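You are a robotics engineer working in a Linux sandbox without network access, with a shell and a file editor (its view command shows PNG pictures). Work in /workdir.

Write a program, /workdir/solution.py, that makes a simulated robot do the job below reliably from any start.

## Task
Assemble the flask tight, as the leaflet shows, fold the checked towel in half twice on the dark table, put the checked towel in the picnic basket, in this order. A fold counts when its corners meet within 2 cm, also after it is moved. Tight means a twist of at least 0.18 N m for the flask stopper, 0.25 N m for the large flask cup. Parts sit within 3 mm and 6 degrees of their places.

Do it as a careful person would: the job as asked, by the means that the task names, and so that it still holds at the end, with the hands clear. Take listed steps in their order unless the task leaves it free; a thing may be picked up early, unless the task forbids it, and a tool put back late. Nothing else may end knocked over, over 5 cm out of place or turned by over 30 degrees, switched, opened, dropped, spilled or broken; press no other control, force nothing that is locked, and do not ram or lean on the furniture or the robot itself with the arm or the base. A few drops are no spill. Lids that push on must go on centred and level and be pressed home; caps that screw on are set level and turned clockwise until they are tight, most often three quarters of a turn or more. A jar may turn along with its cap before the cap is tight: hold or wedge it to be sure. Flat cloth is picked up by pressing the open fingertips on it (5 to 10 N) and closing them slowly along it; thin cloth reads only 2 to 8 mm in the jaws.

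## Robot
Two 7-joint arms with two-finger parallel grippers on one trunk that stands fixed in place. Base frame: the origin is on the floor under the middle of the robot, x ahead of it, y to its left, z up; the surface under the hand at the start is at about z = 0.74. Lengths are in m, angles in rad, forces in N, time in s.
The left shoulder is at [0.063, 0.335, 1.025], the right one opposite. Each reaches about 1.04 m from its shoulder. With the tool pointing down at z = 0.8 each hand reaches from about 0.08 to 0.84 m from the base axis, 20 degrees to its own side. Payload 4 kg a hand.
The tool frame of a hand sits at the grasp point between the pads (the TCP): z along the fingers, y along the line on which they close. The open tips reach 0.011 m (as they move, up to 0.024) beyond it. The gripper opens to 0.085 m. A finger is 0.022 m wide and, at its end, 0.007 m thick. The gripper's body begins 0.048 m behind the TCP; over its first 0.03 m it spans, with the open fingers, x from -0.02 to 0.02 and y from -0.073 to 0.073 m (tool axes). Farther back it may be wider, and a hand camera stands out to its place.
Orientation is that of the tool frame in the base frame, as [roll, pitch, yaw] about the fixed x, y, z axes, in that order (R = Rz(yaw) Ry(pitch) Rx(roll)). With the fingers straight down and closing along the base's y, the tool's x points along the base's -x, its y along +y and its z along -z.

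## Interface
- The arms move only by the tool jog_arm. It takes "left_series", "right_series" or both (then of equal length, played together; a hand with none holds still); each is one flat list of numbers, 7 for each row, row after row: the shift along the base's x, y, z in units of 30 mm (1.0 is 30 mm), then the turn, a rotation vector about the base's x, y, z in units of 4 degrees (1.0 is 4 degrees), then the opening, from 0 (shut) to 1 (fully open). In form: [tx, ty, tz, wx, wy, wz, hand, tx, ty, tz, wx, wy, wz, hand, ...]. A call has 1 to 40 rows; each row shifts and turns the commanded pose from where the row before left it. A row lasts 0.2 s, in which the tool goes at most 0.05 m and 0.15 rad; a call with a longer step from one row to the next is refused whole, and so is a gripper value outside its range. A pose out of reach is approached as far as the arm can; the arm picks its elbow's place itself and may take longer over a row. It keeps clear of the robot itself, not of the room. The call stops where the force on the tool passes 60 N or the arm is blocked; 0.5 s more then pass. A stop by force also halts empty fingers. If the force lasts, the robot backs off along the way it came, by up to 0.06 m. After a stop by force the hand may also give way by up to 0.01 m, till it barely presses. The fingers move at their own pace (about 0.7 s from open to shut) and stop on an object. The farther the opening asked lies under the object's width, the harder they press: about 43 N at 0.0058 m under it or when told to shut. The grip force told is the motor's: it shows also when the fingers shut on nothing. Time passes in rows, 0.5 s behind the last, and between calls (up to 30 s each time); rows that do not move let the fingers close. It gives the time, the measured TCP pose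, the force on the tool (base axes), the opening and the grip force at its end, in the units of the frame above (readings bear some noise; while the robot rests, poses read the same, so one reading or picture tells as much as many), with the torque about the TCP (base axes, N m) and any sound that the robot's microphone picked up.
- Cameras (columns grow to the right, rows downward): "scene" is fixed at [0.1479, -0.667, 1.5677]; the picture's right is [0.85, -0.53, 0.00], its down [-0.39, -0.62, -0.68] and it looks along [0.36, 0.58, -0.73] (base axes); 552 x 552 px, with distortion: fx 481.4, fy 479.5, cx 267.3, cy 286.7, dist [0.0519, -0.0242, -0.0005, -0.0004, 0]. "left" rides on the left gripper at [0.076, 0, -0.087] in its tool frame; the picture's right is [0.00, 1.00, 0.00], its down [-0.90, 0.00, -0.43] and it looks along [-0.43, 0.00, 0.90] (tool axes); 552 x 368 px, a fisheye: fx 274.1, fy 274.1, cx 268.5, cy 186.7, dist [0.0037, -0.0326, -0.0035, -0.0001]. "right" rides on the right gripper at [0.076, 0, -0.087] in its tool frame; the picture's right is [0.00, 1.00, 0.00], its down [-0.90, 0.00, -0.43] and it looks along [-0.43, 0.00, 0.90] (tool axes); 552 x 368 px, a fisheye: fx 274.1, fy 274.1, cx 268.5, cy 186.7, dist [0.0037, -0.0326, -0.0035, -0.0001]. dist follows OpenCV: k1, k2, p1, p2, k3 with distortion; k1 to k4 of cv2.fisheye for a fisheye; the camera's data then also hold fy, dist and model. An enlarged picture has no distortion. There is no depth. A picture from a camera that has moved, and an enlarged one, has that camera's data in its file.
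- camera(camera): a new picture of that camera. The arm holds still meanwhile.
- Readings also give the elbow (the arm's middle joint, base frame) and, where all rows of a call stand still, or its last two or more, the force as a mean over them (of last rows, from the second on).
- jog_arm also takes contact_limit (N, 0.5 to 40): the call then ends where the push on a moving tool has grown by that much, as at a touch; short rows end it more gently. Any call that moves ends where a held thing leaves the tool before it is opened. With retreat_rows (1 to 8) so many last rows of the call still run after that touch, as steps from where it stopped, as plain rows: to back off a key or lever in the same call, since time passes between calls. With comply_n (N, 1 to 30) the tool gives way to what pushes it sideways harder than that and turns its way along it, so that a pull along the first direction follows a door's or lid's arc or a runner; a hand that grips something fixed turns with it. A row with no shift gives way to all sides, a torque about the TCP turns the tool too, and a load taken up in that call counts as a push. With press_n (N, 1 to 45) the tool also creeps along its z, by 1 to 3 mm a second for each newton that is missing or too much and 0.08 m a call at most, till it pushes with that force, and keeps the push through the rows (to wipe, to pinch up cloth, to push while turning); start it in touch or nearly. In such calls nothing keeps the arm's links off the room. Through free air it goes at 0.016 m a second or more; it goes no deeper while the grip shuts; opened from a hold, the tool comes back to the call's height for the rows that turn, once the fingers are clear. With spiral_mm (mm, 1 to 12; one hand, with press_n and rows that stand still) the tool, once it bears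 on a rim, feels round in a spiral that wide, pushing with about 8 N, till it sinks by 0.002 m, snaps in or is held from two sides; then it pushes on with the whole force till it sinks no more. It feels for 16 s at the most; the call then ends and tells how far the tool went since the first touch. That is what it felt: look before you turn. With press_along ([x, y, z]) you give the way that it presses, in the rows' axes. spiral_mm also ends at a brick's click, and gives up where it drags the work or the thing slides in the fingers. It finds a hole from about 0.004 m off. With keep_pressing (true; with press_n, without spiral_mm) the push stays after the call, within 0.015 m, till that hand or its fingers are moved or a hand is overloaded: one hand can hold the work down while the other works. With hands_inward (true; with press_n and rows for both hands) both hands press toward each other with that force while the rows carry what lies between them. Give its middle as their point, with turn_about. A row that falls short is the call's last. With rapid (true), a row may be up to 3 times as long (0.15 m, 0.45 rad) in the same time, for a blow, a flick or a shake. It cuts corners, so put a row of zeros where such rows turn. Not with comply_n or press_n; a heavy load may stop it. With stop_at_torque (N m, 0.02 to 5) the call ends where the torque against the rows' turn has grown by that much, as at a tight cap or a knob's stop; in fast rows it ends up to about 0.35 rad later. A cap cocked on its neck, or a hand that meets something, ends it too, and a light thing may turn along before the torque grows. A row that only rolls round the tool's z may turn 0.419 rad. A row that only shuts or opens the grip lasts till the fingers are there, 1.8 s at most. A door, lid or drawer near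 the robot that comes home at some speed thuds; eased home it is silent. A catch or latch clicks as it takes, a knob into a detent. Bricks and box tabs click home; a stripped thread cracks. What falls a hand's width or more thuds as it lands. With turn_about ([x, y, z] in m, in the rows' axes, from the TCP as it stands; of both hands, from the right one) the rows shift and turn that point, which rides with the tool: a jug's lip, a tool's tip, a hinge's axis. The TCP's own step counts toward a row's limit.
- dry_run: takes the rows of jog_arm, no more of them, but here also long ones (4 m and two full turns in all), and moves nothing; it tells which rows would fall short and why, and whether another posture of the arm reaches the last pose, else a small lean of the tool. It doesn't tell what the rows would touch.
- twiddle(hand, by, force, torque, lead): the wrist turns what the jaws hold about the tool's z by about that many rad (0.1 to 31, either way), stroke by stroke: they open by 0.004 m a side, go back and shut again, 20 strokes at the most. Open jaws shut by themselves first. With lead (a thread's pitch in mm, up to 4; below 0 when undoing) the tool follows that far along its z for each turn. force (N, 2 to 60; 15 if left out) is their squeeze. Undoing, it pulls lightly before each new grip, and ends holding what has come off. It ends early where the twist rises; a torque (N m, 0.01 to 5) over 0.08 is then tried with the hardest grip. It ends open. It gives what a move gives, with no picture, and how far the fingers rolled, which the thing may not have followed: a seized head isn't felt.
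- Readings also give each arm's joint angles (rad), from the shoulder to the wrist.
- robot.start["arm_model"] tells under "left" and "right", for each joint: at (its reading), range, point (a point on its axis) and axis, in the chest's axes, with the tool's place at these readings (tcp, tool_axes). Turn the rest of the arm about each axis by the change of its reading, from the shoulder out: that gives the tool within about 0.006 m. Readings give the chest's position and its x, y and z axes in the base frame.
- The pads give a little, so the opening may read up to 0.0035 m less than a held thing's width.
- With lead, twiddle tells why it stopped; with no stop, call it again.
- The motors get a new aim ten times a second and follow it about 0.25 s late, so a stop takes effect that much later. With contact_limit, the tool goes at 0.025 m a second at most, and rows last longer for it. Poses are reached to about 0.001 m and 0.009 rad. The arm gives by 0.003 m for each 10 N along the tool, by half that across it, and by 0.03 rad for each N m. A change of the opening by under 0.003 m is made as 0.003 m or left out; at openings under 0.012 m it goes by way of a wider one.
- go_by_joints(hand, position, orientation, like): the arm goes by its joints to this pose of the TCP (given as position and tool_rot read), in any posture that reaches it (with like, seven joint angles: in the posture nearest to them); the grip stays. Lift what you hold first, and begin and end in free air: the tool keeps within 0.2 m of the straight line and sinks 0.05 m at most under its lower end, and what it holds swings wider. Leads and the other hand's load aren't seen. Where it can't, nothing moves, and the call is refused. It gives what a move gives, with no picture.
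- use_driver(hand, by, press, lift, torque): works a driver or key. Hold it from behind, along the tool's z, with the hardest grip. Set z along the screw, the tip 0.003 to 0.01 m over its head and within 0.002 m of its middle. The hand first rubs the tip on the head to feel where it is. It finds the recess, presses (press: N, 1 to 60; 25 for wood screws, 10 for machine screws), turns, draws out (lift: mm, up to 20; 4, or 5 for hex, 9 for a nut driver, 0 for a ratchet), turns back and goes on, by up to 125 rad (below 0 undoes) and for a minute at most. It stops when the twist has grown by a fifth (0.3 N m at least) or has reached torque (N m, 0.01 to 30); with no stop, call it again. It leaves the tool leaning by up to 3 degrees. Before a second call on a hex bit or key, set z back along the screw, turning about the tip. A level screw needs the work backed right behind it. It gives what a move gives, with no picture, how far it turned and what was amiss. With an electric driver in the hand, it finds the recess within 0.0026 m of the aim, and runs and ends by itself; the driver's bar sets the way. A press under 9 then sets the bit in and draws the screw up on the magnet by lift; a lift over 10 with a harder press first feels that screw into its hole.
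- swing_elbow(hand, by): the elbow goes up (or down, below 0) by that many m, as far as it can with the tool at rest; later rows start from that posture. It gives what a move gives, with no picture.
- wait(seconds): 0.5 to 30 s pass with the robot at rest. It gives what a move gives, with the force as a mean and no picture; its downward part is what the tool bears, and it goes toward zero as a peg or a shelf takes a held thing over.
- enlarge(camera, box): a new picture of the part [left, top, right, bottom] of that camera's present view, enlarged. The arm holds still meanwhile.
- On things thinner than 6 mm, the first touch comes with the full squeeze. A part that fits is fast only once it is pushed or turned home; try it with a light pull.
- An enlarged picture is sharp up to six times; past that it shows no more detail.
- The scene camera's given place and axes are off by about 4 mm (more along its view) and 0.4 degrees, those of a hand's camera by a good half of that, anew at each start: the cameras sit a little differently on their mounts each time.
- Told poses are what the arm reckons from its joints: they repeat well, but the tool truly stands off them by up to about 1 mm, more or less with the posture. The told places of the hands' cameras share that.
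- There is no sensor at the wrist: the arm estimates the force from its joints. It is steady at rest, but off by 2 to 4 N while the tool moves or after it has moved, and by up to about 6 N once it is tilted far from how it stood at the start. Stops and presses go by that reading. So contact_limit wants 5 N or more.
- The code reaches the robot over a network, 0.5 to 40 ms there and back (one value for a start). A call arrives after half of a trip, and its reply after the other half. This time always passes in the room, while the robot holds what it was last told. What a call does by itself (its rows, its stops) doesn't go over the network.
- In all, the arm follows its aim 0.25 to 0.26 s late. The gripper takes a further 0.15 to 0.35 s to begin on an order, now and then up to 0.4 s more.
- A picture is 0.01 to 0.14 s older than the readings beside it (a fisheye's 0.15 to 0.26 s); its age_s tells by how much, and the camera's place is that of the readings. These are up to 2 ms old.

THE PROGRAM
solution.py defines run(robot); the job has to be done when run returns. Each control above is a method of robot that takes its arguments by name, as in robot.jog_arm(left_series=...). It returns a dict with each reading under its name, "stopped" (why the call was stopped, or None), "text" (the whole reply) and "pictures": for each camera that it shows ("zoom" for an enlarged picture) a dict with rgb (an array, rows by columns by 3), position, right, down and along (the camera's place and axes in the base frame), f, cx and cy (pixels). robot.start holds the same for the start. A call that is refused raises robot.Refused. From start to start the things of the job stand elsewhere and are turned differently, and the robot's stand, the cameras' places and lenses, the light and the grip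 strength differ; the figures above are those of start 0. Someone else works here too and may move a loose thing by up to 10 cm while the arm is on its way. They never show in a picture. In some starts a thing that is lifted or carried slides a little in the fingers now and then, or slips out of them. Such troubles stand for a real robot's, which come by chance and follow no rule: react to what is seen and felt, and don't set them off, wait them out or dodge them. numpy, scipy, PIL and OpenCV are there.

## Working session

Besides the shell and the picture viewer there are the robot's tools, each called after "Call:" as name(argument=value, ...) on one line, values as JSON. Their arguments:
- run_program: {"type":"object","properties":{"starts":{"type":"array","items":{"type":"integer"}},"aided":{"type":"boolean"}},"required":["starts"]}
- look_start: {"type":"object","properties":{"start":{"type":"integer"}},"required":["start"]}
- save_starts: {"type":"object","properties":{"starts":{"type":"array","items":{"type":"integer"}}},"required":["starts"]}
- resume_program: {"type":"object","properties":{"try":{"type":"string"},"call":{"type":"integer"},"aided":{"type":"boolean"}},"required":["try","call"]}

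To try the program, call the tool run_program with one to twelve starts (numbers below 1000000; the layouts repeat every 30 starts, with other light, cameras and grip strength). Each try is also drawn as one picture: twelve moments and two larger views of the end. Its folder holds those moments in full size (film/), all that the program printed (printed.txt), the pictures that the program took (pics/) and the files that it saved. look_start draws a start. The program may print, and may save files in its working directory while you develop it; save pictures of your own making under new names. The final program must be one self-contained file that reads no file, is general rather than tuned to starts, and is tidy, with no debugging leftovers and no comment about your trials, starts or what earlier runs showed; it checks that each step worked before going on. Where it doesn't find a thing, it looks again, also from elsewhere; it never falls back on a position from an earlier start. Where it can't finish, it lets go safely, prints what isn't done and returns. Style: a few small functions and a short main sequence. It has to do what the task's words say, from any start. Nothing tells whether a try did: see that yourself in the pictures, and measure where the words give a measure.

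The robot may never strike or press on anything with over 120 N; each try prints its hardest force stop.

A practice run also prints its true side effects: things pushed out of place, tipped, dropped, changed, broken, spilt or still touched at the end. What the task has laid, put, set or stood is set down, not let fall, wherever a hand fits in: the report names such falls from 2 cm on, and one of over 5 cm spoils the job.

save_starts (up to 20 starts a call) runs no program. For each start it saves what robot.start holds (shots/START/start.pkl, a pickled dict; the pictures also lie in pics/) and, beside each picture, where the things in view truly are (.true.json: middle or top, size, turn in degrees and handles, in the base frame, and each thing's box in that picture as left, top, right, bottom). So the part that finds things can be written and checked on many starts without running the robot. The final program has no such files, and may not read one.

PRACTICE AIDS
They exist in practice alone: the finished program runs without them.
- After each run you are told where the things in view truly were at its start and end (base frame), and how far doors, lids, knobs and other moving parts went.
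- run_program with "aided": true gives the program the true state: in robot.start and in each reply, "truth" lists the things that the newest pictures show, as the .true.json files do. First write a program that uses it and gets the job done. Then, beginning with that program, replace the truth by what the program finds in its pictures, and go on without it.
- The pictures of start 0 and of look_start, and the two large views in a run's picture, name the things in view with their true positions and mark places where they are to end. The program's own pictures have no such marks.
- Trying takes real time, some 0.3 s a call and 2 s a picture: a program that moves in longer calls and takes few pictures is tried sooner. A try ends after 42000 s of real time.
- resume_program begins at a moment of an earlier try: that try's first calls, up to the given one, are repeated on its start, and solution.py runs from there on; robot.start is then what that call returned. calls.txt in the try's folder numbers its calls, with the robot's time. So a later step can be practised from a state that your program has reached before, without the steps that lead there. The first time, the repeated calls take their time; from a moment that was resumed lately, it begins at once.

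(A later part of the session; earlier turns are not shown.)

```bash
cd /workdir && cat src/a_core.py src/c_table.py
```

```text
"""Assemble the tea flask, fold the checked towel twice and lay it in the picnic basket."""
from collections import namedtuple

import cv2
import numpy as np
from scipy import ndimage, optimize
from scipy.spatial.transform import Rotation

TABLE = 0.74                                # height of the table top
JAWS = 0.085                                # widest opening
LENS = np.array([0.076, 0.0, -0.087])       # hand camera in the tool frame
PALM = 0.047                                # from the TCP back to the gripper's body
UPPER, FORE = 0.421, 0.314                  # lengths of upper arm and forearm
UP = np.array([0.0, 0.0, 1.0])
FLIP = np.diag([1.0, -1.0, -1.0])


class Failure(Exception):
    """A step could not be done."""


class Mishap(Failure):
    """A step went wrong, but is worth another try."""


# ---------------------------------------------------------------- geometry

def at(xy, height):
    """The point that lies so high above the table."""
    return np.array([xy[0], xy[1], TABLE + height])


def heading(angle):
    return np.array([np.cos(angle), np.sin(angle)])


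def bearing(vector):
    return np.arctan2(vector[1], vector[0])


def wrap(angle):
    return (angle + np.pi) % (2 * np.pi) - np.pi


def length(vector):
    return np.linalg.norm(vector, axis=-1)


def tool_axes(attitude):
    """Tool frame for (yaw, pitch, roll). At zero it points down with its camera on the +x side;
    pitch swings the fingertips toward the camera's side, roll swings them to the left of it."""
    yaw, pitch, roll = attitude
    return Rotation.from_euler("ZYX", [yaw, -pitch, roll]).as_matrix() @ FLIP


def tip_reach(width):
    """How far the fingertips stand beyond the TCP at this opening."""
    return np.sqrt(0.0575 ** 2 - (width / 2 - 0.0052) ** 2) - 0.0333


# ---------------------------------------------------------------- arms

class Arm:
    """One arm with its gripper and camera; both arms share one dict of readings."""

    def __init__(self, robot, side, readings):
        self.robot, self.side, self.readings = robot, side, readings
        self.winding = -1 if side == "left" else 1
        self.shoulder = np.array([0.06, -0.33 * self.winding, 1.025])
        self.width = min(self.opening, JAWS)
        self.lens_error = np.zeros(3)
        self.load = self.wood = None
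        self.lens = self.picture()
        self.lens_axes = {name: self.axes.T @ self.lens[name] for name in ("right", "down", "along")}
        self.resync()

    def read(self, name):
        return np.array(self.readings[f"{self.side}_{name}"])

    @property
    def position(self):
        return self.read("position")

    @property
    def axes(self):
        return Rotation.from_euler("xyz", self.read("tool_rot")).as_matrix()

    @property
    def opening(self):
        return float(self.read("opening"))

    def call(self, control, **arguments):
        reply = getattr(self.robot, control)(**arguments)
        self.readings.update(reply)
        return reply

    def resync(self):
        """Take the measured pose as the commanded one, with the yaw wound as the last joint is."""
        yaw, pitch, roll = Rotation.from_matrix(self.axes @ FLIP).as_euler("ZYX")
        wrist = self.position - 0.31 * self.axes[:, 2]
        wound = bearing(wrist - self.read("elbow")) + self.winding * self.read("joint angles")[6]
        self.aim = self.position
        self.attitude = np.array([wound + wrap(yaw - wound), -pitch, roll])

    def posture(self, position, attitude, margin=0.0):
        """The joint angles for a pose with the elbow straight up, or None if it is too near or too far."""
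        axes = tool_axes(attitude)
        span = position - 0.31 * axes[:, 2] - self.shoulder
        reach = length(span)
        if not 0.245 + margin < reach < 0.735 - margin:
            return None
        lean = np.arccos(span[2] / reach) - np.arccos((reach ** 2 + UPPER ** 2 - FORE ** 2) / (2 * UPPER * reach))
        bend = np.arccos((reach ** 2 - UPPER ** 2 - FORE ** 2) / (2 * UPPER * FORE))
        forearm = Rotation.from_euler("ZY", [bearing(span), lean + bend])
        roll, flex, spin = (forearm.inv() * Rotation.from_matrix(axes @ np.diag([-1, -1, 1]))).as_euler("ZYZ")
        if abs(roll) > np.pi / 2:
            roll, flex, spin = wrap(roll + np.pi), -flex, wrap(spin + np.pi)
        return np.array([bearing(span) * self.winding, lean, 0, bend, -roll * self.winding, flex, -spin * self.winding])

    def reaches(self, position, attitude, margin=0.015):
        """Whether the arm gets to this pose with some play left in its joints."""
        joints = self.posture(position, attitude, margin)
        return joints is not None and abs(joints[5]) < 1.95 and abs(attitude[0] - joints[0] * self.winding) < 2.5

    def swing(self, position, attitude):
        """Go to a pose by the joints, ending with the elbow up."""
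        self.call("go_by_joints", hand=self.side, position=[float(value) for value in position],
                  orientation=Rotation.from_matrix(tool_axes(attitude)).as_euler("xyz").tolist(),
                  like=self.posture(position, attitude).tolist())
        self.aim, self.attitude = np.array(position), np.array(attitude)

    def rows(self, poses):
        """Rows of jog_arm that lead through these (position, attitude) poses."""
        rows, here, axes = [], self.aim, tool_axes(self.attitude)
        for position, attitude in poses:
            turned = tool_axes(attitude)
            turn = Rotation.from_matrix(turned @ axes.T).as_rotvec(degrees=True)
            rows += [*(position - here) / 0.03, *turn / 4, self.width / JAWS]
            here, axes = position, turned
        return [float(value) for value in rows]

    def line(self, position=None, attitude=None, step=0.04, count=None, start=None):
        """Evenly spaced poses from the present (or the given) pose to another."""
        here, held = start or (self.aim, self.attitude)
        position = here if position is None else np.asarray(position, float)
        attitude = held if attitude is None else np.asarray(attitude, float)
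        count = count or int(max(length(position - here) / step, np.abs(attitude - held).sum() / 0.14)) + 1
        return [(here + (position - here) * k / count, held + (attitude - held) * k / count)
                for k in range(1, count + 1)]

    def go(self, position=None, attitude=None, step=0.04, pause=0, **options):
        poses = self.line(position, attitude, step)
        return play({self: poses + poses[-1:] * pause}, **options)

    def grip(self, width):
        self.width = float(np.clip(width, 0, JAWS))
        return self.go()

    def settle(self, position, attitude):
        """Go to a pose and trim away what the joints' friction leaves over."""
        self.go(position, attitude, pause=1)
        for _ in range(4):
            miss = position - self.position
            lean = Rotation.from_matrix(tool_axes(attitude) @ self.axes.T).as_rotvec()
            if length(miss[:2]) < 0.0004 and length(lean[:2]) < 0.005:
                break
            row = [*0.7 * miss / 0.03, *0.5 * np.degrees(lean) / 4, self.width / JAWS]
            self.call("jog_arm", **{f"{self.side}_series": [float(value) for value in row]})

    def picture(self):
        return self.call("camera", camera=self.side)["pictures"][self.side]

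    def close_up(self, centre, radius):
        """An enlarged picture of the level disc around this point."""
        camera = dict(self.lens, position=self.position + self.axes @ LENS,
                      **{name: self.axes @ axis for name, axis in self.lens_axes.items()})
        outline = project(camera, centre + radius * SPOKES)
        box = np.clip([outline.min(0), outline.max(0)], 0, camera["rgb"].shape[1::-1]).ravel()
        return self.call("enlarge", camera=self.side, box=[int(v) for v in box])["pictures"]["zoom"]


def play(paths, **options):
    """Move one arm or both through their poses; True if all of them were reached."""
    count = max(map(len, paths.values()))
    paths = {arm: poses + poses[-1:] * (count - len(poses)) for arm, poses in paths.items()}
    for first in range(0, count, 40):
        part = {arm: poses[first:first + 40] for arm, poses in paths.items()}
        series = {f"{arm.side}_series": arm.rows(poses) for arm, poses in part.items()}
        reply = next(iter(paths)).call("jog_arm", **series, **options)
        arrived = not reply["stopped"] and "out of reach" not in reply["text"]
        for arm, poses in part.items():
            arm.aim, arm.attitude = poses[-1]
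            if not arrived or "press_n" in options:
                arm.resync()
        if not arrived:
            return False
    return True


# ---------------------------------------------------------------- pictures

SPOKES = np.array([[*heading(angle), 0] for angle in np.linspace(0, 2 * np.pi, 72, endpoint=False)])


def project(camera, points):
    """Pixel (column, row) of base-frame points."""
    offset = np.asarray(points) - camera["position"]
    x, y, z = (offset @ camera[name] for name in ("right", "down", "along"))
    if camera.get("model") == "fisheye":
        off_axis = np.hypot(x, y) + 1e-9
        angle = np.arctan2(off_axis, z)
        scale = angle * np.polyval([*camera["dist"][::-1], 1], angle ** 2) / off_axis
    else:
        scale = 1 / np.maximum(z, 1e-6)
    return np.stack([camera["cx"] + camera["f"] * x * scale,
                     camera["cy"] + camera.get("fy", camera["f"]) * y * scale], -1)


def sample(camera, points, image=None):
    """What the picture (or an image of the same view) shows at a 2-d array of points."""
    image = camera["rgb"] if image is None else image
    pixels = project(camera, points).astype(np.float32)
    return cv2.remap(image.astype(np.float32), pixels, None, cv2.INTER_LINEAR, borderMode=cv2.BORDER_REPLICATE)


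def rim_contrast(camera, centre, radii):
    """For each radius, how strongly the colour changes across that circle, all the way round."""
    polar = np.sqrt(sample(camera, centre + SPOKES[:, None] * radii[:, None]))
    return length(np.gradient(cv2.GaussianBlur(polar, (7, 1), 1.3), axis=1).mean(0))


def fit_rims(camera, guess, rims, span=0.006):
    """Centre of the level concentric rims near the guess, and how clear they are."""
    def contrast(shift, pitch):
        radii = np.arange(min(rims) - 0.0012, max(rims) + 0.0012, pitch)
        profile = rim_contrast(camera, guess + np.append(shift, 0) / 1000, radii)
        return sum(profile[np.abs(radii - rim) < 0.0007].max() for rim in rims)

    steps = np.arange(-span, span + 1e-6, 0.001) * 1000
    rough = max((np.array([x, y]) for x in steps for y in steps), key=lambda shift: contrast(shift, 0.0004))
    simplex = rough + [[0, 0], [0.5, 0], [0, 0.5]]
    best = optimize.minimize(lambda shift: -contrast(shift, 0.0001), rough, method="Nelder-Mead",
                             options={"initial_simplex": simplex, "xatol": 0.02, "fatol": 1e-3})
    return guess + np.append(best.x, 0) / 1000, -best.fun


# ---------------------------------------------------------------- the table

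Thing = namedtuple("Thing", "xy part")


class Table:
    """What stands where: the top's edges, leaflets, low clutter, and loose things as upright cylinders."""

    def __init__(self, views):
        self.grid = grid = Grid((0.1, -1.1), (1.05, 0.95), 0.005)
        points, x = grid.level(0), grid.xy[..., 0]
        seen = np.array([in_view(view, points) for view in views])
        light, red, blue = np.moveaxis([tones(sample(view, points), wood_colour(view)) for view in views], -1, 0)
        wood = seen & (np.abs(light + 0.05) < 0.45) & (np.abs(red + 0.04) < 0.11) & (np.abs(blue - 0.04) < 0.12)
        grey = seen & (red < -0.17) & (blue > 0.12)
        self.bare = morph(wood.sum(0) > 0.25 * seen.sum(0), cv2.MORPH_OPEN, 1)
        top = blobs(morph(self.bare, cv2.MORPH_OPEN, 3))[0]
        self.front, self.back = np.percentile(x[top], [0.2, 99.8])
        self.top = hull(blobs(morph(self.bare, cv2.MORPH_OPEN, 1))[0])
        paper = (grey.sum(0) > 0.5 * seen.sum(0)) & ~self.bare & (x > self.front) & (x < self.back - 0.01)
        self.tall = np.zeros(grid.shape, bool)
        for sheet in blobs(morph(morph(paper, cv2.MORPH_CLOSE, 1), cv2.MORPH_OPEN, 3)):
            if sheet.sum() > 150 and x[sheet].max() > self.back - 0.1 and x[sheet].min() > self.front + 0.15:
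                self.tall |= hull(sheet)
        self.clutter = morph(~self.bare & (x > self.front + 0.02), cv2.MORPH_OPEN, 1) | self.tall
        self.to_tall, self.to_clutter = self.distances(self.tall), self.distances(self.clutter)
        self.things = {}

    def distances(self, mask):
        return ndimage.distance_transform_edt(~mask) * self.grid.pitch

    def wipe(self, xy, radius):
        """Strike a loose thing's own traces from the clutter."""
        away = length(self.grid.xy - xy)
        labels, _ = ndimage.label(self.clutter)
        for label in set(labels[away < radius]) - {0}:
            trace = labels == label
            self.clutter &= ~(trace if away[trace].max() < radius + 0.06 else away < radius + 0.01)
        self.to_clutter = self.distances(self.clutter | self.tall)

    def holds(self, xy):
        """Whether a thing could stand at these places."""
        return (self.grid.lookup(self.top, xy) & (xy[..., 0] > self.front + 0.01) & (xy[..., 0] < self.back - 0.01)
                & (self.grid.lookup(self.to_tall, xy) > 0.01))

    def apart(self, xy, but=()):
        """How far these places lie from the nearest loose thing's middle."""
        return np.min([np.ones(np.shape(xy)[:-1])] + [length(xy - thing.xy) for name, thing in self.things.items()
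                                                      if name not in but], 0)

    def room(self, centres, radii, but=(), slack=0):
        """The least gap between these balls and everything that stands on the table, give or take the slack."""
        xy, height = centres[..., :2], centres[..., 2] - TABLE
        foot = xy - np.multiply.outer(height.clip(0, 0.29), [0.24, 0])        # leaflets lean back
        sides = [(self.grid.lookup(self.to_tall, foot), 0.29), (self.back + 0.03 - xy[..., 0], 9),
                 (self.grid.lookup(self.to_clutter, xy) - slack, 0.075)]
        sides += [(length(xy - thing.xy) - thing.part.radius - slack, thing.part.height)
                  for name, thing in self.things.items() if name not in but]
        gaps = [np.hypot(np.maximum(across, 0), np.maximum(height - top, 0)) for across, top in sides]
        return (np.min(gaps, 0) - radii).min(-1)

    def spots(self, name, near, apart):
        """Free places for a loose thing, best first: so far from the others, and near this place."""
        xy = self.grid.xy[::3, ::3].reshape(-1, 2)
        xy = xy[(xy[:, 0] > self.front + 0.055) & (self.grid.lookup(self.to_clutter, xy) > 0.055)]
        gap = self.apart(xy, [name])
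        order = np.argsort(0.1 * length(xy - near) - np.minimum(gap, apart))
        return xy[order][gap[order] > 0.07]


def hand_balls(position, attitude, width, load=None):
    """Balls that cover the hand and its load."""
    pad = width / 2
    paired = [(0, pad + 0.004, 0.008, 0.012), (0, pad + 0.012, -0.018, 0.015), (0, 0.052, -0.058, 0.022),
              (0.076, 0.02, -0.1, 0.03)]
    balls = paired + [(x, -y, z, radius) for x, y, z, radius in paired]
    balls = np.array(balls + [(0, 0, -z, 0.045) for z in (0.1, 0.15, 0.2, 0.25, 0.31)])
    centres, radii = position + balls[:, :3] @ tool_axes(attitude).T, balls[:, 3]
    if load:
        radius = load.part.radius
        centres, radii = np.vstack([centres, position - UP * (load.hang - radius / 2)]), np.append(radii, radius)
    return centres, radii


def hand_room(table, poses, width, load=None, but=(), slack=0):
    return min(table.room(*hand_balls(*pose, width, load), but, slack) for pose in poses)


def draw_in(arm, position, attitude):
    """The place nearest to this one, at its height, that the arm reaches in this attitude."""
    outward = np.append(heading(bearing(position - 0.31 * tool_axes(attitude)[:, 2] - arm.shoulder)), 0)
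    for shift in sorted(np.arange(-0.3, 0.15, 0.01), key=abs):
        if arm.reaches(position + shift * outward, attitude, 0.008):
            return position + shift * outward
    return position


def travel(arm, table, position, attitude, pause=0):
    """Go up, across and down to a pose, high enough to clear everything on the way even if it was shifted."""
    routes = []
    for height in np.arange(max(arm.aim[2], position[2]) - TABLE, 0.5, 0.03):
        over_start = draw_in(arm, at(arm.aim, height), arm.attitude)
        over_end = draw_in(arm, at(position, height), attitude)
        across = arm.line(over_end, attitude, 0.035, start=(over_start, arm.attitude))
        across = [(over_start, arm.attitude)] + [(draw_in(arm, *pose), pose[1]) for pose in across]
        room = hand_room(table, across, arm.width, arm.load, slack=0.1)
        routes.append((min(room, 0.02) - 0.001 * height, across + [(position, attitude)]))
        if room > 0.02:
            break
    poses = []
    for pose in max(routes, key=lambda route: route[0])[1]:
        poses += arm.line(*pose, step=0.045, start=poses[-1] if poses else None)
    if not play({arm: poses + poses[-1:] * pause}):
        raise Mishap(f"the {arm.side} arm was stopped on its way")


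def best_attitude(arm, table, poses_of, width, pitches=(0,), but=()):
    """(room, attitude) in which the arm reaches all positions of poses_of(attitude) with the most room."""
    choices = []
    for pitch in pitches:
        for yaw in np.arange(-3.6, 3.6, 0.15):
            attitude = np.array([yaw, pitch, 0])
            poses = [(position, attitude) for position in poses_of(attitude)]
            if all(arm.reaches(*pose) for pose in poses):
                room = hand_room(table, poses, width, but=but)
                twist = abs(yaw - bearing(poses[0][0] - arm.shoulder))
                choices.append((min(room, 0.025) - 0.002 * twist - 0.03 * abs(pitch), room, attitude))
    return max(choices, key=lambda choice: choice[0])[1:] if choices else (-1, None)


def rest_pose(arm):
    return np.array([0.42, 1.45 * arm.shoulder[1], 1.12]), np.array([0, 0.1, 0])


def rest(arm, table):
    """Park the arm high up on its own side, with its elbow up."""
    if length(arm.aim - rest_pose(arm)[0]) > 0.001:
        travel(arm, table, *rest_pose(arm))
    if abs(arm.read("joint angles")[2]) > 0.6:
        arm.swing(*rest_pose(arm))


def survey(arms):
    """Hand pictures of the whole table, in a far row and a near row."""
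    play({arm: arm.line([0.42, arm.aim[1], 1.15]) for arm in arms})
    for arm in arms:
        arm.swing(*rest_pose(arm))
    views = []
    for x, pitch, order in [(0.58, 0.445, 1), (0.46, -0.15, -1)]:
        for sideways in [(0.6, -0.2), (0.4, -0.4), (0.2, -0.6), (0.0, -0.75)][::order]:
            paths = {arm: arm.line([x, y, 1.08], (0, pitch, 0)) for arm, y in zip(arms, sideways)}
            play({arm: poses + poses[-1:] * 2 for arm, poses in paths.items()})
            views += [arm.picture() for arm in arms]
    for index, arm in enumerate(arms):
        arm.wood = np.median([wood_colour(view) for view in views[index::2]], 0)
    return views
```

```bash
cd /workdir && cat src/e_cloth.py src/f_towel.py
```

```text
# ---------------------------------------------------------------- seeing the towel

LONG, SHORT = 0.43, 0.313                   # the towel's sides
CHECK = 0.0391                              # the period of its checks
Zone = namedtuple("Zone", "far y")          # where the towel is worked on: its far limit and its middle


def look_down(arms, table, zone):
    """Pictures from both hands, high over the near and the far part of the zone, so that no glare is in all."""
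    for arm in arms:
        arm.width = JAWS
    follow({arm: [(draw_in(arm, at(arm.aim, max(arm.aim[2] - TABLE, 0.2)), arm.attitude), arm.attitude)]
            for arm in arms}, step=0.045)
    views = []
    for ahead, pitch in ((0.07, 0.4), (0.24, 0)):
        attitude = np.array([0, pitch, 0])
        follow({arm: [(lens_over(at((table.front + ahead, zone.y - 0.17 * arm.winding), 0), attitude, 0.42), attitude)]
                for arm in arms}, step=0.045, pause=3)
        views += [arm.picture() for arm in arms]
    return views


def towel_cells(light, red, blue):
    """The towel's cells, from several level views. One blend of the tones evens out its checks and cancels glare."""
    blend = np.ma.median(light - 1.5 * blue - 0.5 * red, 0).filled(-1)
    dots = ((red > 0.08) & (blue < -0.1) & (light > -0.3)).any(0).filled(False)
    cream = ((red < -0.17) & (red + blue < -0.03) & (light > -0.5)).mean(0).filled(0) > 0.4
    wicker = morph(np.ma.median(red + blue, 0).filled(0) < -0.25, cv2.MORPH_OPEN, 5)
    checked = morph(dots, cv2.MORPH_DILATE, 21) & morph(cream, cv2.MORPH_DILATE, 17) & ~wicker
    bare = ~morph(cream, cv2.MORPH_DILATE, 12) & (np.abs(blend) < 0.25)
    level = ndimage.gaussian_filter(blend * bare, 12) / (ndimage.gaussian_filter(1.0 * bare, 12) + 1e-6)
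    cells = morph(checked & ((blend - level > 0.16) | cream), cv2.MORPH_OPEN, 1)
    pieces = blobs(morph(morph(cells, cv2.MORPH_CLOSE, 2), cv2.MORPH_OPEN, 2))
    if not pieces or pieces[0].sum() < 1000:
        raise Mishap("the towel is not to be seen")
    return ndimage.binary_fill_holes(pieces[0])


class Outline:
    """The towel as seen from above: the cells that it covers, and which way its checks run."""

    def __init__(self, views, table, zone):
        self.grid = grid = Grid((table.front - 0.05, zone.y - 0.62), (table.front + 0.45, zone.y + 0.45), 0.002)
        points = grid.level(0.003)
        seen = np.array([in_view(view, points) for view in views]) & (grid.xy[..., 0] > table.front - 0.02)
        seen &= table.grid.lookup(table.to_tall, grid.xy) > 0.003
        layers = [tones(cv2.blur(sample(view, points), (2, 2)), wood_colour(view)) for view in views]
        light, red, blue = (np.ma.array(tone, mask=~seen) for tone in np.moveaxis(layers, -1, 0))
        self.mask = towel_cells(light, red, blue)
        self.area = self.mask.sum() * grid.pitch ** 2
        self.depth = (ndimage.distance_transform_edt(self.mask) - ndimage.distance_transform_edt(~self.mask)) * grid.pitch
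        checks = red.mean(0).filled(0)
        checks = (checks - checks[self.mask].mean()) * self.mask
        waves = {angle: np.exp(2j * np.pi / CHECK * grid.xy @ heading(angle)) for angle in np.arange(12) * np.pi / 12}
        self.grain = sum(np.exp(4j * angle) * np.abs(ndimage.gaussian_filter(checks * wave, 10)) ** 2
                         for angle, wave in waves.items())
        cells = cv2.findNonZero(self.mask.astype(np.uint8))
        self.vertices = self.places(cv2.approxPolyDP(cv2.convexHull(cells), 4, True))
        box = self.places(cv2.boxPoints(cv2.minAreaRect(cells)))
        self.centre = box.mean(0)
        self.ahead = max(box - np.roll(box, 1, 0), key=lambda side: side[0] / length(side))
        self.ahead /= length(self.ahead)
        self.left = heading(bearing(self.ahead) + np.pi / 2)
        self.size = np.ptp(box @ np.transpose([self.ahead, self.left]), axis=0)

    def places(self, cells):
        return self.grid.low + cells.reshape(-1, 2)[:, ::-1] * self.grid.pitch

    def edge(self, start, direction):
        """Where a ray from this place leaves the towel."""
        across = np.multiply.outer(np.linspace(-0.02, 0.02, 11), heading(bearing(direction) + np.pi / 2))
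        rays = start + across[:, None] + np.multiply.outer(np.arange(0.0005, 0.3, 0.001), direction)
        return start + direction * 0.001 * np.median((self.grid.lookup(self.depth, rays) > 0).sum(1))

    def inside(self, xy, inset, front):
        """The place nearest to this one that lies so far inside the towel, on the table."""
        places = self.grid.xy[(self.depth >= min(inset, self.depth.max())) & (self.grid.xy[..., 0] > front + 0.022)]
        if not len(places):
            raise Failure("the towel hangs off the table")
        return places[np.argmin(length(places - xy))]

    def hem_likeness(self, first, second):
        """How much the line between two vertices looks like a long hem: its length, its course and the checks."""
        line = np.linspace(first, second, 13)[2:-2]
        grain = self.grid.lookup(self.grain, line)
        along = np.mean(np.cos(np.angle(grain) - 4 * bearing(second - first)))
        astray = np.mean(np.abs(self.grid.lookup(self.depth, line)))
        return along - abs(length(second - first) - 0.42) / 0.08 - astray / 0.03

    def missing(self, ahead, left):
        """How far the towel stays away from a corner of the box round it."""
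        corner = self.centre + (ahead * self.size[0] * self.ahead + left * self.size[1] * self.left) / 2
        return -float(self.grid.lookup(self.depth, corner))


def see_towel(arms, table, zone):
    views = look_down(arms, table, zone)
    outline = Outline(views, table, zone)
    record(arms, views, table, zone, outline)
    return outline


# ---------------------------------------------------------------- handling cloth

BITE = 0.05                                 # how much cloth a pinch gathers
ABREAST = -np.pi / 2                        # bearing from the left hand to the right one when they are side by side
TILTS = sorted(((pitch, roll) for pitch in np.arange(-0.9, 1, 0.1) for roll in np.arange(-0.9, 1, 0.1)),
               key=lambda tilt: np.hypot(*tilt))[:250]


def tips_of(arm):
    return arm.position + tip_reach(arm.width) * arm.axes[:, 2]


def stance(arm, table, tips, yaw, pitch=0):
    """The pose that puts the shut fingertips at this point, as near to this yaw and pitch as can be, or None."""
    for turn in (0, 0.3, -0.3, 0.7, -0.7, 1.2, -1.2):
        for tilt in TILTS:
            attitude = np.array([yaw + turn, pitch + tilt[0], tilt[1]])
            position = tips + 0.011 * abs(np.sin(attitude[1])) * UP - tip_reach(0) * tool_axes(attitude)[:, 2]
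            if arm.reaches(position, attitude) and hand_room(table, [(position, attitude)], BITE) > 0.003:
                return position, attitude
    return None


def follow(routes, step=0.03, pause=0, **options):
    """Lead the arms through their poses in step with each other; True if they got to the end."""
    paths = {arm: [(arm.aim, arm.attitude)] for arm in routes}
    for goals in zip(*routes.values()):
        if any(goal is None for goal in goals):
            raise Mishap("the towel is out of reach")
        count = max(len(arm.line(*goal, step, start=paths[arm][-1])) for arm, goal in zip(routes, goals))
        for arm, goal in zip(routes, goals):
            paths[arm] += arm.line(*goal, count=count, start=paths[arm][-1])
    return play({arm: poses[1:] + poses[-1:] * pause for arm, poses in paths.items()}, **options)


def lift(arms, height, **options):
    return follow({arm: [(arm.aim + height * UP, arm.attitude)] for arm in arms}, **options)


def arms_gap(poses):
    """The least distance between the middle lines of the two forearms and hands in these poses."""
    lines = []
    for arm, (position, attitude) in poses.items():
        along = tool_axes(attitude)[:, 2]
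        wrist, lean = position - 0.31 * along, arm.posture(position, attitude)[1]
        elbow = arm.shoulder + UPPER * np.append(np.sin(lean) * heading(bearing(wrist - arm.shoulder)), np.cos(lean))
        lines.append(np.vstack([np.linspace(elbow, wrist, 9), np.linspace(wrist, position - 0.1 * along, 6)]))
    return length(lines[0][:, None] - lines[1]).min()


def holding(arms, least=0.0015):
    return [arm for arm in arms if arm.width == 0 and arm.opening > least]


def gather(poses, bite):
    """Press the open fingertips on the cloth, close them along it and lift it a little."""
    for arm in poses:
        if arm.width == 0:
            arm.go(poses[arm][0] + 0.004 * UP)
        arm.width = bite
    follow({arm: [(position + height * UP, attitude) for height in (0.03, 0.008)]
            for arm, (position, attitude) in poses.items()}, pause=2)
    st(poses, "hover")
    widths = [bite] * 5 + [*np.arange(bite - 0.006, 0.002, -0.006), 0, 0, 0]
    rows = [float(value) for width in widths for value in (0, 0, 0, 0, 0, 0, width / JAWS)]
    next(iter(poses)).call("jog_arm", **{f"{arm.side}_series": rows for arm in poses},
                           press_n=V.get("press", 9), press_along=[0, 0, -1])
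    for arm in poses:
        arm.width = 0
        arm.resync()
    st(poses, "closed")
    lift(poses, 0.004, pause=2)
    lift(poses, 0.016, step=0.015, pause=1)
    st(poses, "lifted %d" % (1000 * bite))


def approach(poses):
    """Bring the hands over their poses, each from its own side."""
    if any(pose is None for pose in poses.values()):
        raise Mishap("the towel is out of reach")
    for arm in poses:
        arm.width = BITE
    if not follow({arm: [(draw_in(arm, position + [0, -0.07 * arm.winding, 0.17], attitude), attitude),
                         (position + 0.06 * UP, attitude)] for arm, (position, attitude) in poses.items()}, step=0.045):
        raise Mishap("the hands were stopped on their way to the towel")


def pinch(poses, bite=BITE, least=0.0015):
    """Pinch the cloth under the hands; one that gets less than it should tries a wider bite."""
    for wider in (0, 0.005, 0.012, 0.02):
        gather({arm: pose for arm, pose in poses.items() if not holding([arm], least)}, bite + wider)
        if len(holding(poses, least)) == len(poses):
            return
    release(list(poses))
    raise Mishap("the fingers did not get the towel")


def release(arms, width=0.022):
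    if not arms:
        return
    for arm in arms:
        arm.width = width
    lift(arms, 0)
    lift(arms, 0.07, step=0.02)


class Carrier:
    """Two hands that hold the towel between them and turn with it."""

    def __init__(self, arms, table, pitches=(0, 0)):
        self.arms, self.table, self.pitches = arms, table, pitches
        self.yaws = [arm.attitude[0] - self.axis for arm in arms]
        self.span = self.distance

    @property
    def middle(self):
        return np.mean([tips_of(arm)[:2] for arm in self.arms], 0)

    @property
    def distance(self):
        return length(tips_of(self.arms[1]) - tips_of(self.arms[0]))

    @property
    def axis(self):
        return ABREAST + wrap(bearing(tips_of(self.arms[1]) - tips_of(self.arms[0])) - ABREAST)

    def go(self, stations, **options):
        """Lead the hands through (middle, height, axis) stations; True if they got to the end."""
        return follow({arm: [stance(arm, self.table, at(middle + side * self.span * heading(axis), height),
                                    yaw + axis, pitch) for middle, height, axis in stations]
                       for arm, side, yaw, pitch in zip(self.arms, (-0.5, 0.5), self.yaws, self.pitches)}, **options)

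    def carry(self, stations, **options):
        if not self.go(stations, **options) or len(holding(self.arms)) < 2:
            raise Mishap("the towel did not follow both hands")

    def stretch(self, zone):
        """Lift the towel over the zone and draw the hands apart till it is taut."""
        over = np.array([self.table.front + 0.12, zone.y])
        self.span -= 0.01
        self.carry([(self.middle, 0.2, (self.axis + ABREAST) / 2), (over, 0.38, ABREAST)], step=0.04)
        self.span = 0.53
        self.go([(over, 0.38, ABREAST)], contact_limit=5)
        self.span = self.distance - 0.008
        st(self.arms, f"taut {self.span:.3f}")

    def lay(self, y, hang, end, height=0.004, turn=0):
        """Let the towel hang before the table and draw it up over the edge, which smooths it, as far as x = end."""
        front = self.table.front
        self.carry([(np.array([x, y]), z, ABREAST + share * turn) for x, z, share in
                    ((front - 0.03, hang + 0.02, 0), (front - 0.035, 0.45 * hang, 0), (front + 0.05, 0.06, 0),
                     (end - 0.03, height + 0.02, 0.8), (end, height, 1))])
        rel(self.arms, "laid")
        release(self.arms)


def trail(arm, other, table, zone):
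    """Lay the towel out with one hand, from that arm's side of the zone to the other."""
    rest(other, table)
    x = table.front + 0.15
    stations = [(tips_of(arm), 0.25)] + [((x, zone.y + arm.winding * y), z) for y, z in
                                         ((-0.2, 0.46), (-0.1, 0.4), (0.17, 0.06), (0.24, 0.015))]
    follow({arm: [stance(arm, table, at(xy, z), bearing(xy[:2] - arm.shoulder[:2])) for xy, z in stations]}, step=0.04)
    release([arm])
    rest(arm, table)


# ---------------------------------------------------------------- spreading, folding and packing the towel

def lies_flat(outline):
    """Whether the towel lies open and square, its near corners clean; the far hem may be turned back."""
    depth, width = outline.size
    return (abs(width - LONG) < 0.014 and SHORT - 0.055 < depth < SHORT + 0.015 and outline.area > 0.95 * depth * width
            and all(outline.missing(-1, side) < 0.014 and outline.missing(1, side) < 0.03 for side in (1, -1)))


def hem_poses(arms, table, outline, first, second):
    """Poses in which the hands pinch the towel at two vertices, the left one's first; None if they can't."""
    axis = bearing(second - first)
    inward = heading(axis + np.pi / 2) * np.sign(heading(axis + np.pi / 2) @ (outline.centre - first))
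    yaws = (axis, axis + np.pi) if length(second - first) > 0.32 else (axis + np.pi / 2,) * 2
    poses = {arm: stance(arm, table, at(outline.inside(vertex + 0.006 * inward, 0.015, table.front), 0), yaw)
             for arm, vertex, yaw in zip(arms, (first, second), yaws)}
    if any(pose is None or length(pose[1][1:]) > 0.55 for pose in poses.values()) or arms_gap(poses) < 0.16:
        return None
    return poses


def spread_once(arms, table, zone, outline, luck):
    """Take the towel by the ends of a long hem, or what comes nearest to that, and lay it out anew."""
    pairs = [(first, second) for first in outline.vertices for second in outline.vertices
             if first[1] - second[1] > 0.25 * length(first - second) > 0.04]
    pairs.sort(key=lambda pair: pair[0][0] + pair[1][0] - outline.hem_likeness(*pair) + luck())
    log("pairs", [(np.round(p, 2).ravel().tolist(), round(outline.hem_likeness(*p), 2)) for p in pairs[:3]])
    poses = next(filter(None, (hem_poses(arms, table, outline, *pair) for pair in pairs[:6])), None)
    if poses is None:
        tip = max(outline.vertices, key=lambda vertex: length(vertex - outline.centre) + 0.1 * luck())
        xy = outline.inside(tip, 0.02, table.front)
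        arm, other = sorted(arms, key=lambda arm: length(xy - arm.shoulder[:2]))
        rest(other, table)
        poses = {arm: stance(arm, table, at(xy, 0), bearing(xy - arm.shoulder[:2]))}
    approach(poses)
    pinch(poses)
    if len(poses) == 2:
        carrier = Carrier(arms, table)
        carrier.stretch(zone)
        if carrier.span > SHORT + 0.03 and len(holding(arms)) == 2:
            carrier.lay(zone.y, SHORT, zone.far - 0.04)


def shed(arms, table, zone):
    """If a hand still holds the towel, lay it out with that hand; end with both hands open."""
    keeper = holding(arms)[-1:]
    release([arm for arm in arms if arm not in keeper and arm.width == 0], BITE)
    for arm in keeper:
        trail(arm, arms[arms[0] is arm], table, zone)


def spread_out(arms, table, zone):
    """Lay the towel out again and again till it lies flat; returns its outline then."""
    dice = np.random.default_rng(0)
    for done in range(14):
        try:
            outline = see_towel(arms, table, zone)
            if lies_flat(outline):
                return outline
            spread_once(arms, table, zone, outline, lambda: 0.08 * done * dice.normal())
        except Mishap as mishap:
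            print(f"{mishap}; trying again")
            log("MISHAP", mishap)
        shed(arms, table, zone)
    raise Failure("the towel would not lie flat")


def fold_lengthwise(arms, table, zone, outline):
    """Pinch both ends of the long middle line, so that the halves hang together, and lay them down."""
    poses = {}
    for arm, side in zip(arms, (outline.left, -outline.left)):
        middle = outline.edge(outline.centre + 0.17 * side, -outline.ahead) + SHORT / 2 * outline.ahead
        poses[arm] = stance(arm, table, at(outline.edge(middle, side) - 0.014 * side, 0), bearing(-side))
    approach(poses)
    pinch(poses, 0.041)
    carrier = Carrier(arms, table)
    carrier.carry([(carrier.middle, SHORT / 2 + 0.01, carrier.axis)])
    carrier.lay(zone.y, SHORT / 2, table.front + 0.205, 0.012, 0.22)


def clamp_pose(arm, table, y):
    """A pose in which the fingers take cloth that overhangs the table's front edge by its faces, or None."""
    for yaw, roll in ((-0.3, 0.85), (-0.15, 0.85), (-0.15, 0.75), (-0.05, 0.75)):
        attitude = np.array([yaw, 0, roll])
        position = at((table.front - 0.02, y), -0.002) - tip_reach(0) * tool_axes(attitude)[:, 2]
        if arm.reaches(position, attitude) and arm.reaches(position + [0, -0.02, 0.09], attitude):
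            return position, attitude
    return None


def fold_across(arms, table, zone, outline):
    """Pinch both ends of the strip's short middle line, turn it in the air and lay it with its corners over the edge."""
    far, near = arms
    pitches, yaw = (-0.1, 0.35), bearing(outline.ahead)
    middle = np.mean([outline.edge(outline.centre + 0.04 * outline.ahead, end) for end in (outline.left, -outline.left)], 0)
    poses = {arm: stance(arm, table, at(outline.edge(middle, side) - inset * side, 0), yaw, pitch)
             for arm, side, inset, pitch in zip(arms, (outline.ahead, -outline.ahead), (0.014, 0.02), pitches)}
    approach(poses)
    pinch({far: poses[far]}, 0.046, 0.003)
    lift([far], 0.03, step=0.015, pause=1)
    pinch({near: poses[near]}, V.get("bite2", 0.05), 0.003)
    peek(near, "F2")
    carrier = Carrier(arms, table, pitches)
    carrier.carry([(carrier.middle, LONG / 2 + 0.01, axis) for axis in (carrier.axis, ABREAST)], step=0.025)
    rel(arms, "turned"); st(arms, "turned")
    y = next(y for y in zone.y + np.arange(0, 0.4, 0.02) if clamp_pose(near, table, y - 0.07))
    carrier.lay(y, LONG / 2, table.front + 0.145, 0.008)


def basket_way(arm, basket):
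    """Poses that draw the towel, hanging by its corners, along a diagonal of the basket."""
    centre, angle = basket
    for pitch in (-0.45, -0.3, -0.15, 0, 0.15, 0.3):
        for diagonal, side in ((-2.51, 1), (2.51, -1), (0.63, 1), (-0.63, -1)):
            way = []
            for along, height, roll in ((-0.145, 0.33, 0), (-0.145, 0.25, 0), (-0.08, 0.215, 0.1), (0, 0.15, 0.25),
                                        (0.07, 0.075, 0.4), (0.105, 0.03, 0.45)):
                attitude = np.array([angle + diagonal + side * np.pi / 2, pitch, side * roll])
                tips = at(centre + along * heading(angle + diagonal), height)
                way.append((tips - tip_reach(0) * tool_axes(attitude)[:, 2], attitude))
            if all(arm.reaches(*pose) for pose in way):
                return way
    raise Failure("the basket is out of reach")


def pack(arms, table, outline, basket):
    """Take the folded towel by its four overhanging corners and lay it in the basket."""
    left, right = arms
    rest(left, table)
    side = outline.edge(np.array([table.front + 0.025, outline.centre[1]]), -outline.left)
    position, attitude = clamp_pose(right, table, side[1] + 0.03)
    log("clamp", position, attitude)
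    right.width = JAWS
    follow({right: [(position + shift, attitude) for shift in ([0, -0.02, 0.12], [0, -0.02, 0.04])]})
    follow({right: [(position + shift, attitude) for shift in ([0, -0.02, -0.012], [0, 0.006, -0.012])]}, contact_limit=12)
    peek(right, "open", r=0.06); peek_scene(right, "open", position, 0.12)
    right.width = 0.045
    right.go(position, pause=2)
    right.grip(0)
    st([right], "clamped"); rel(arms, "clamped"); peek(right, "clamped", r=0.06)
    way = basket_way(right, basket)
    log("way", way[0], way[-1])
    hang = np.array([-0.9, way[0][1][1], 0])
    follow({right: [(position + 0.03 * UP, attitude), (position + [0.05, 0.03, 0.17], (attitude + hang) / 2),
                    (draw_in(right, position + [0.09, 0.03, 0.35], hang), hang)]}, pause=2)
    rel([right], "lifted"); peek_scene(right, "hang", tips_of(right) - 0.1 * UP, 0.2); st([right], "hang")
    follow({right: way[:2]}, pause=2)
    follow({right: way[2:]}, step=0.02)
    rel([right], "down"); peek_scene(right, "down", at(basket[0], 0), 0.2)
    right.grip(0.025)
    right.go(right.aim - 0.07 * right.axes[:, 2], step=0.02)
```

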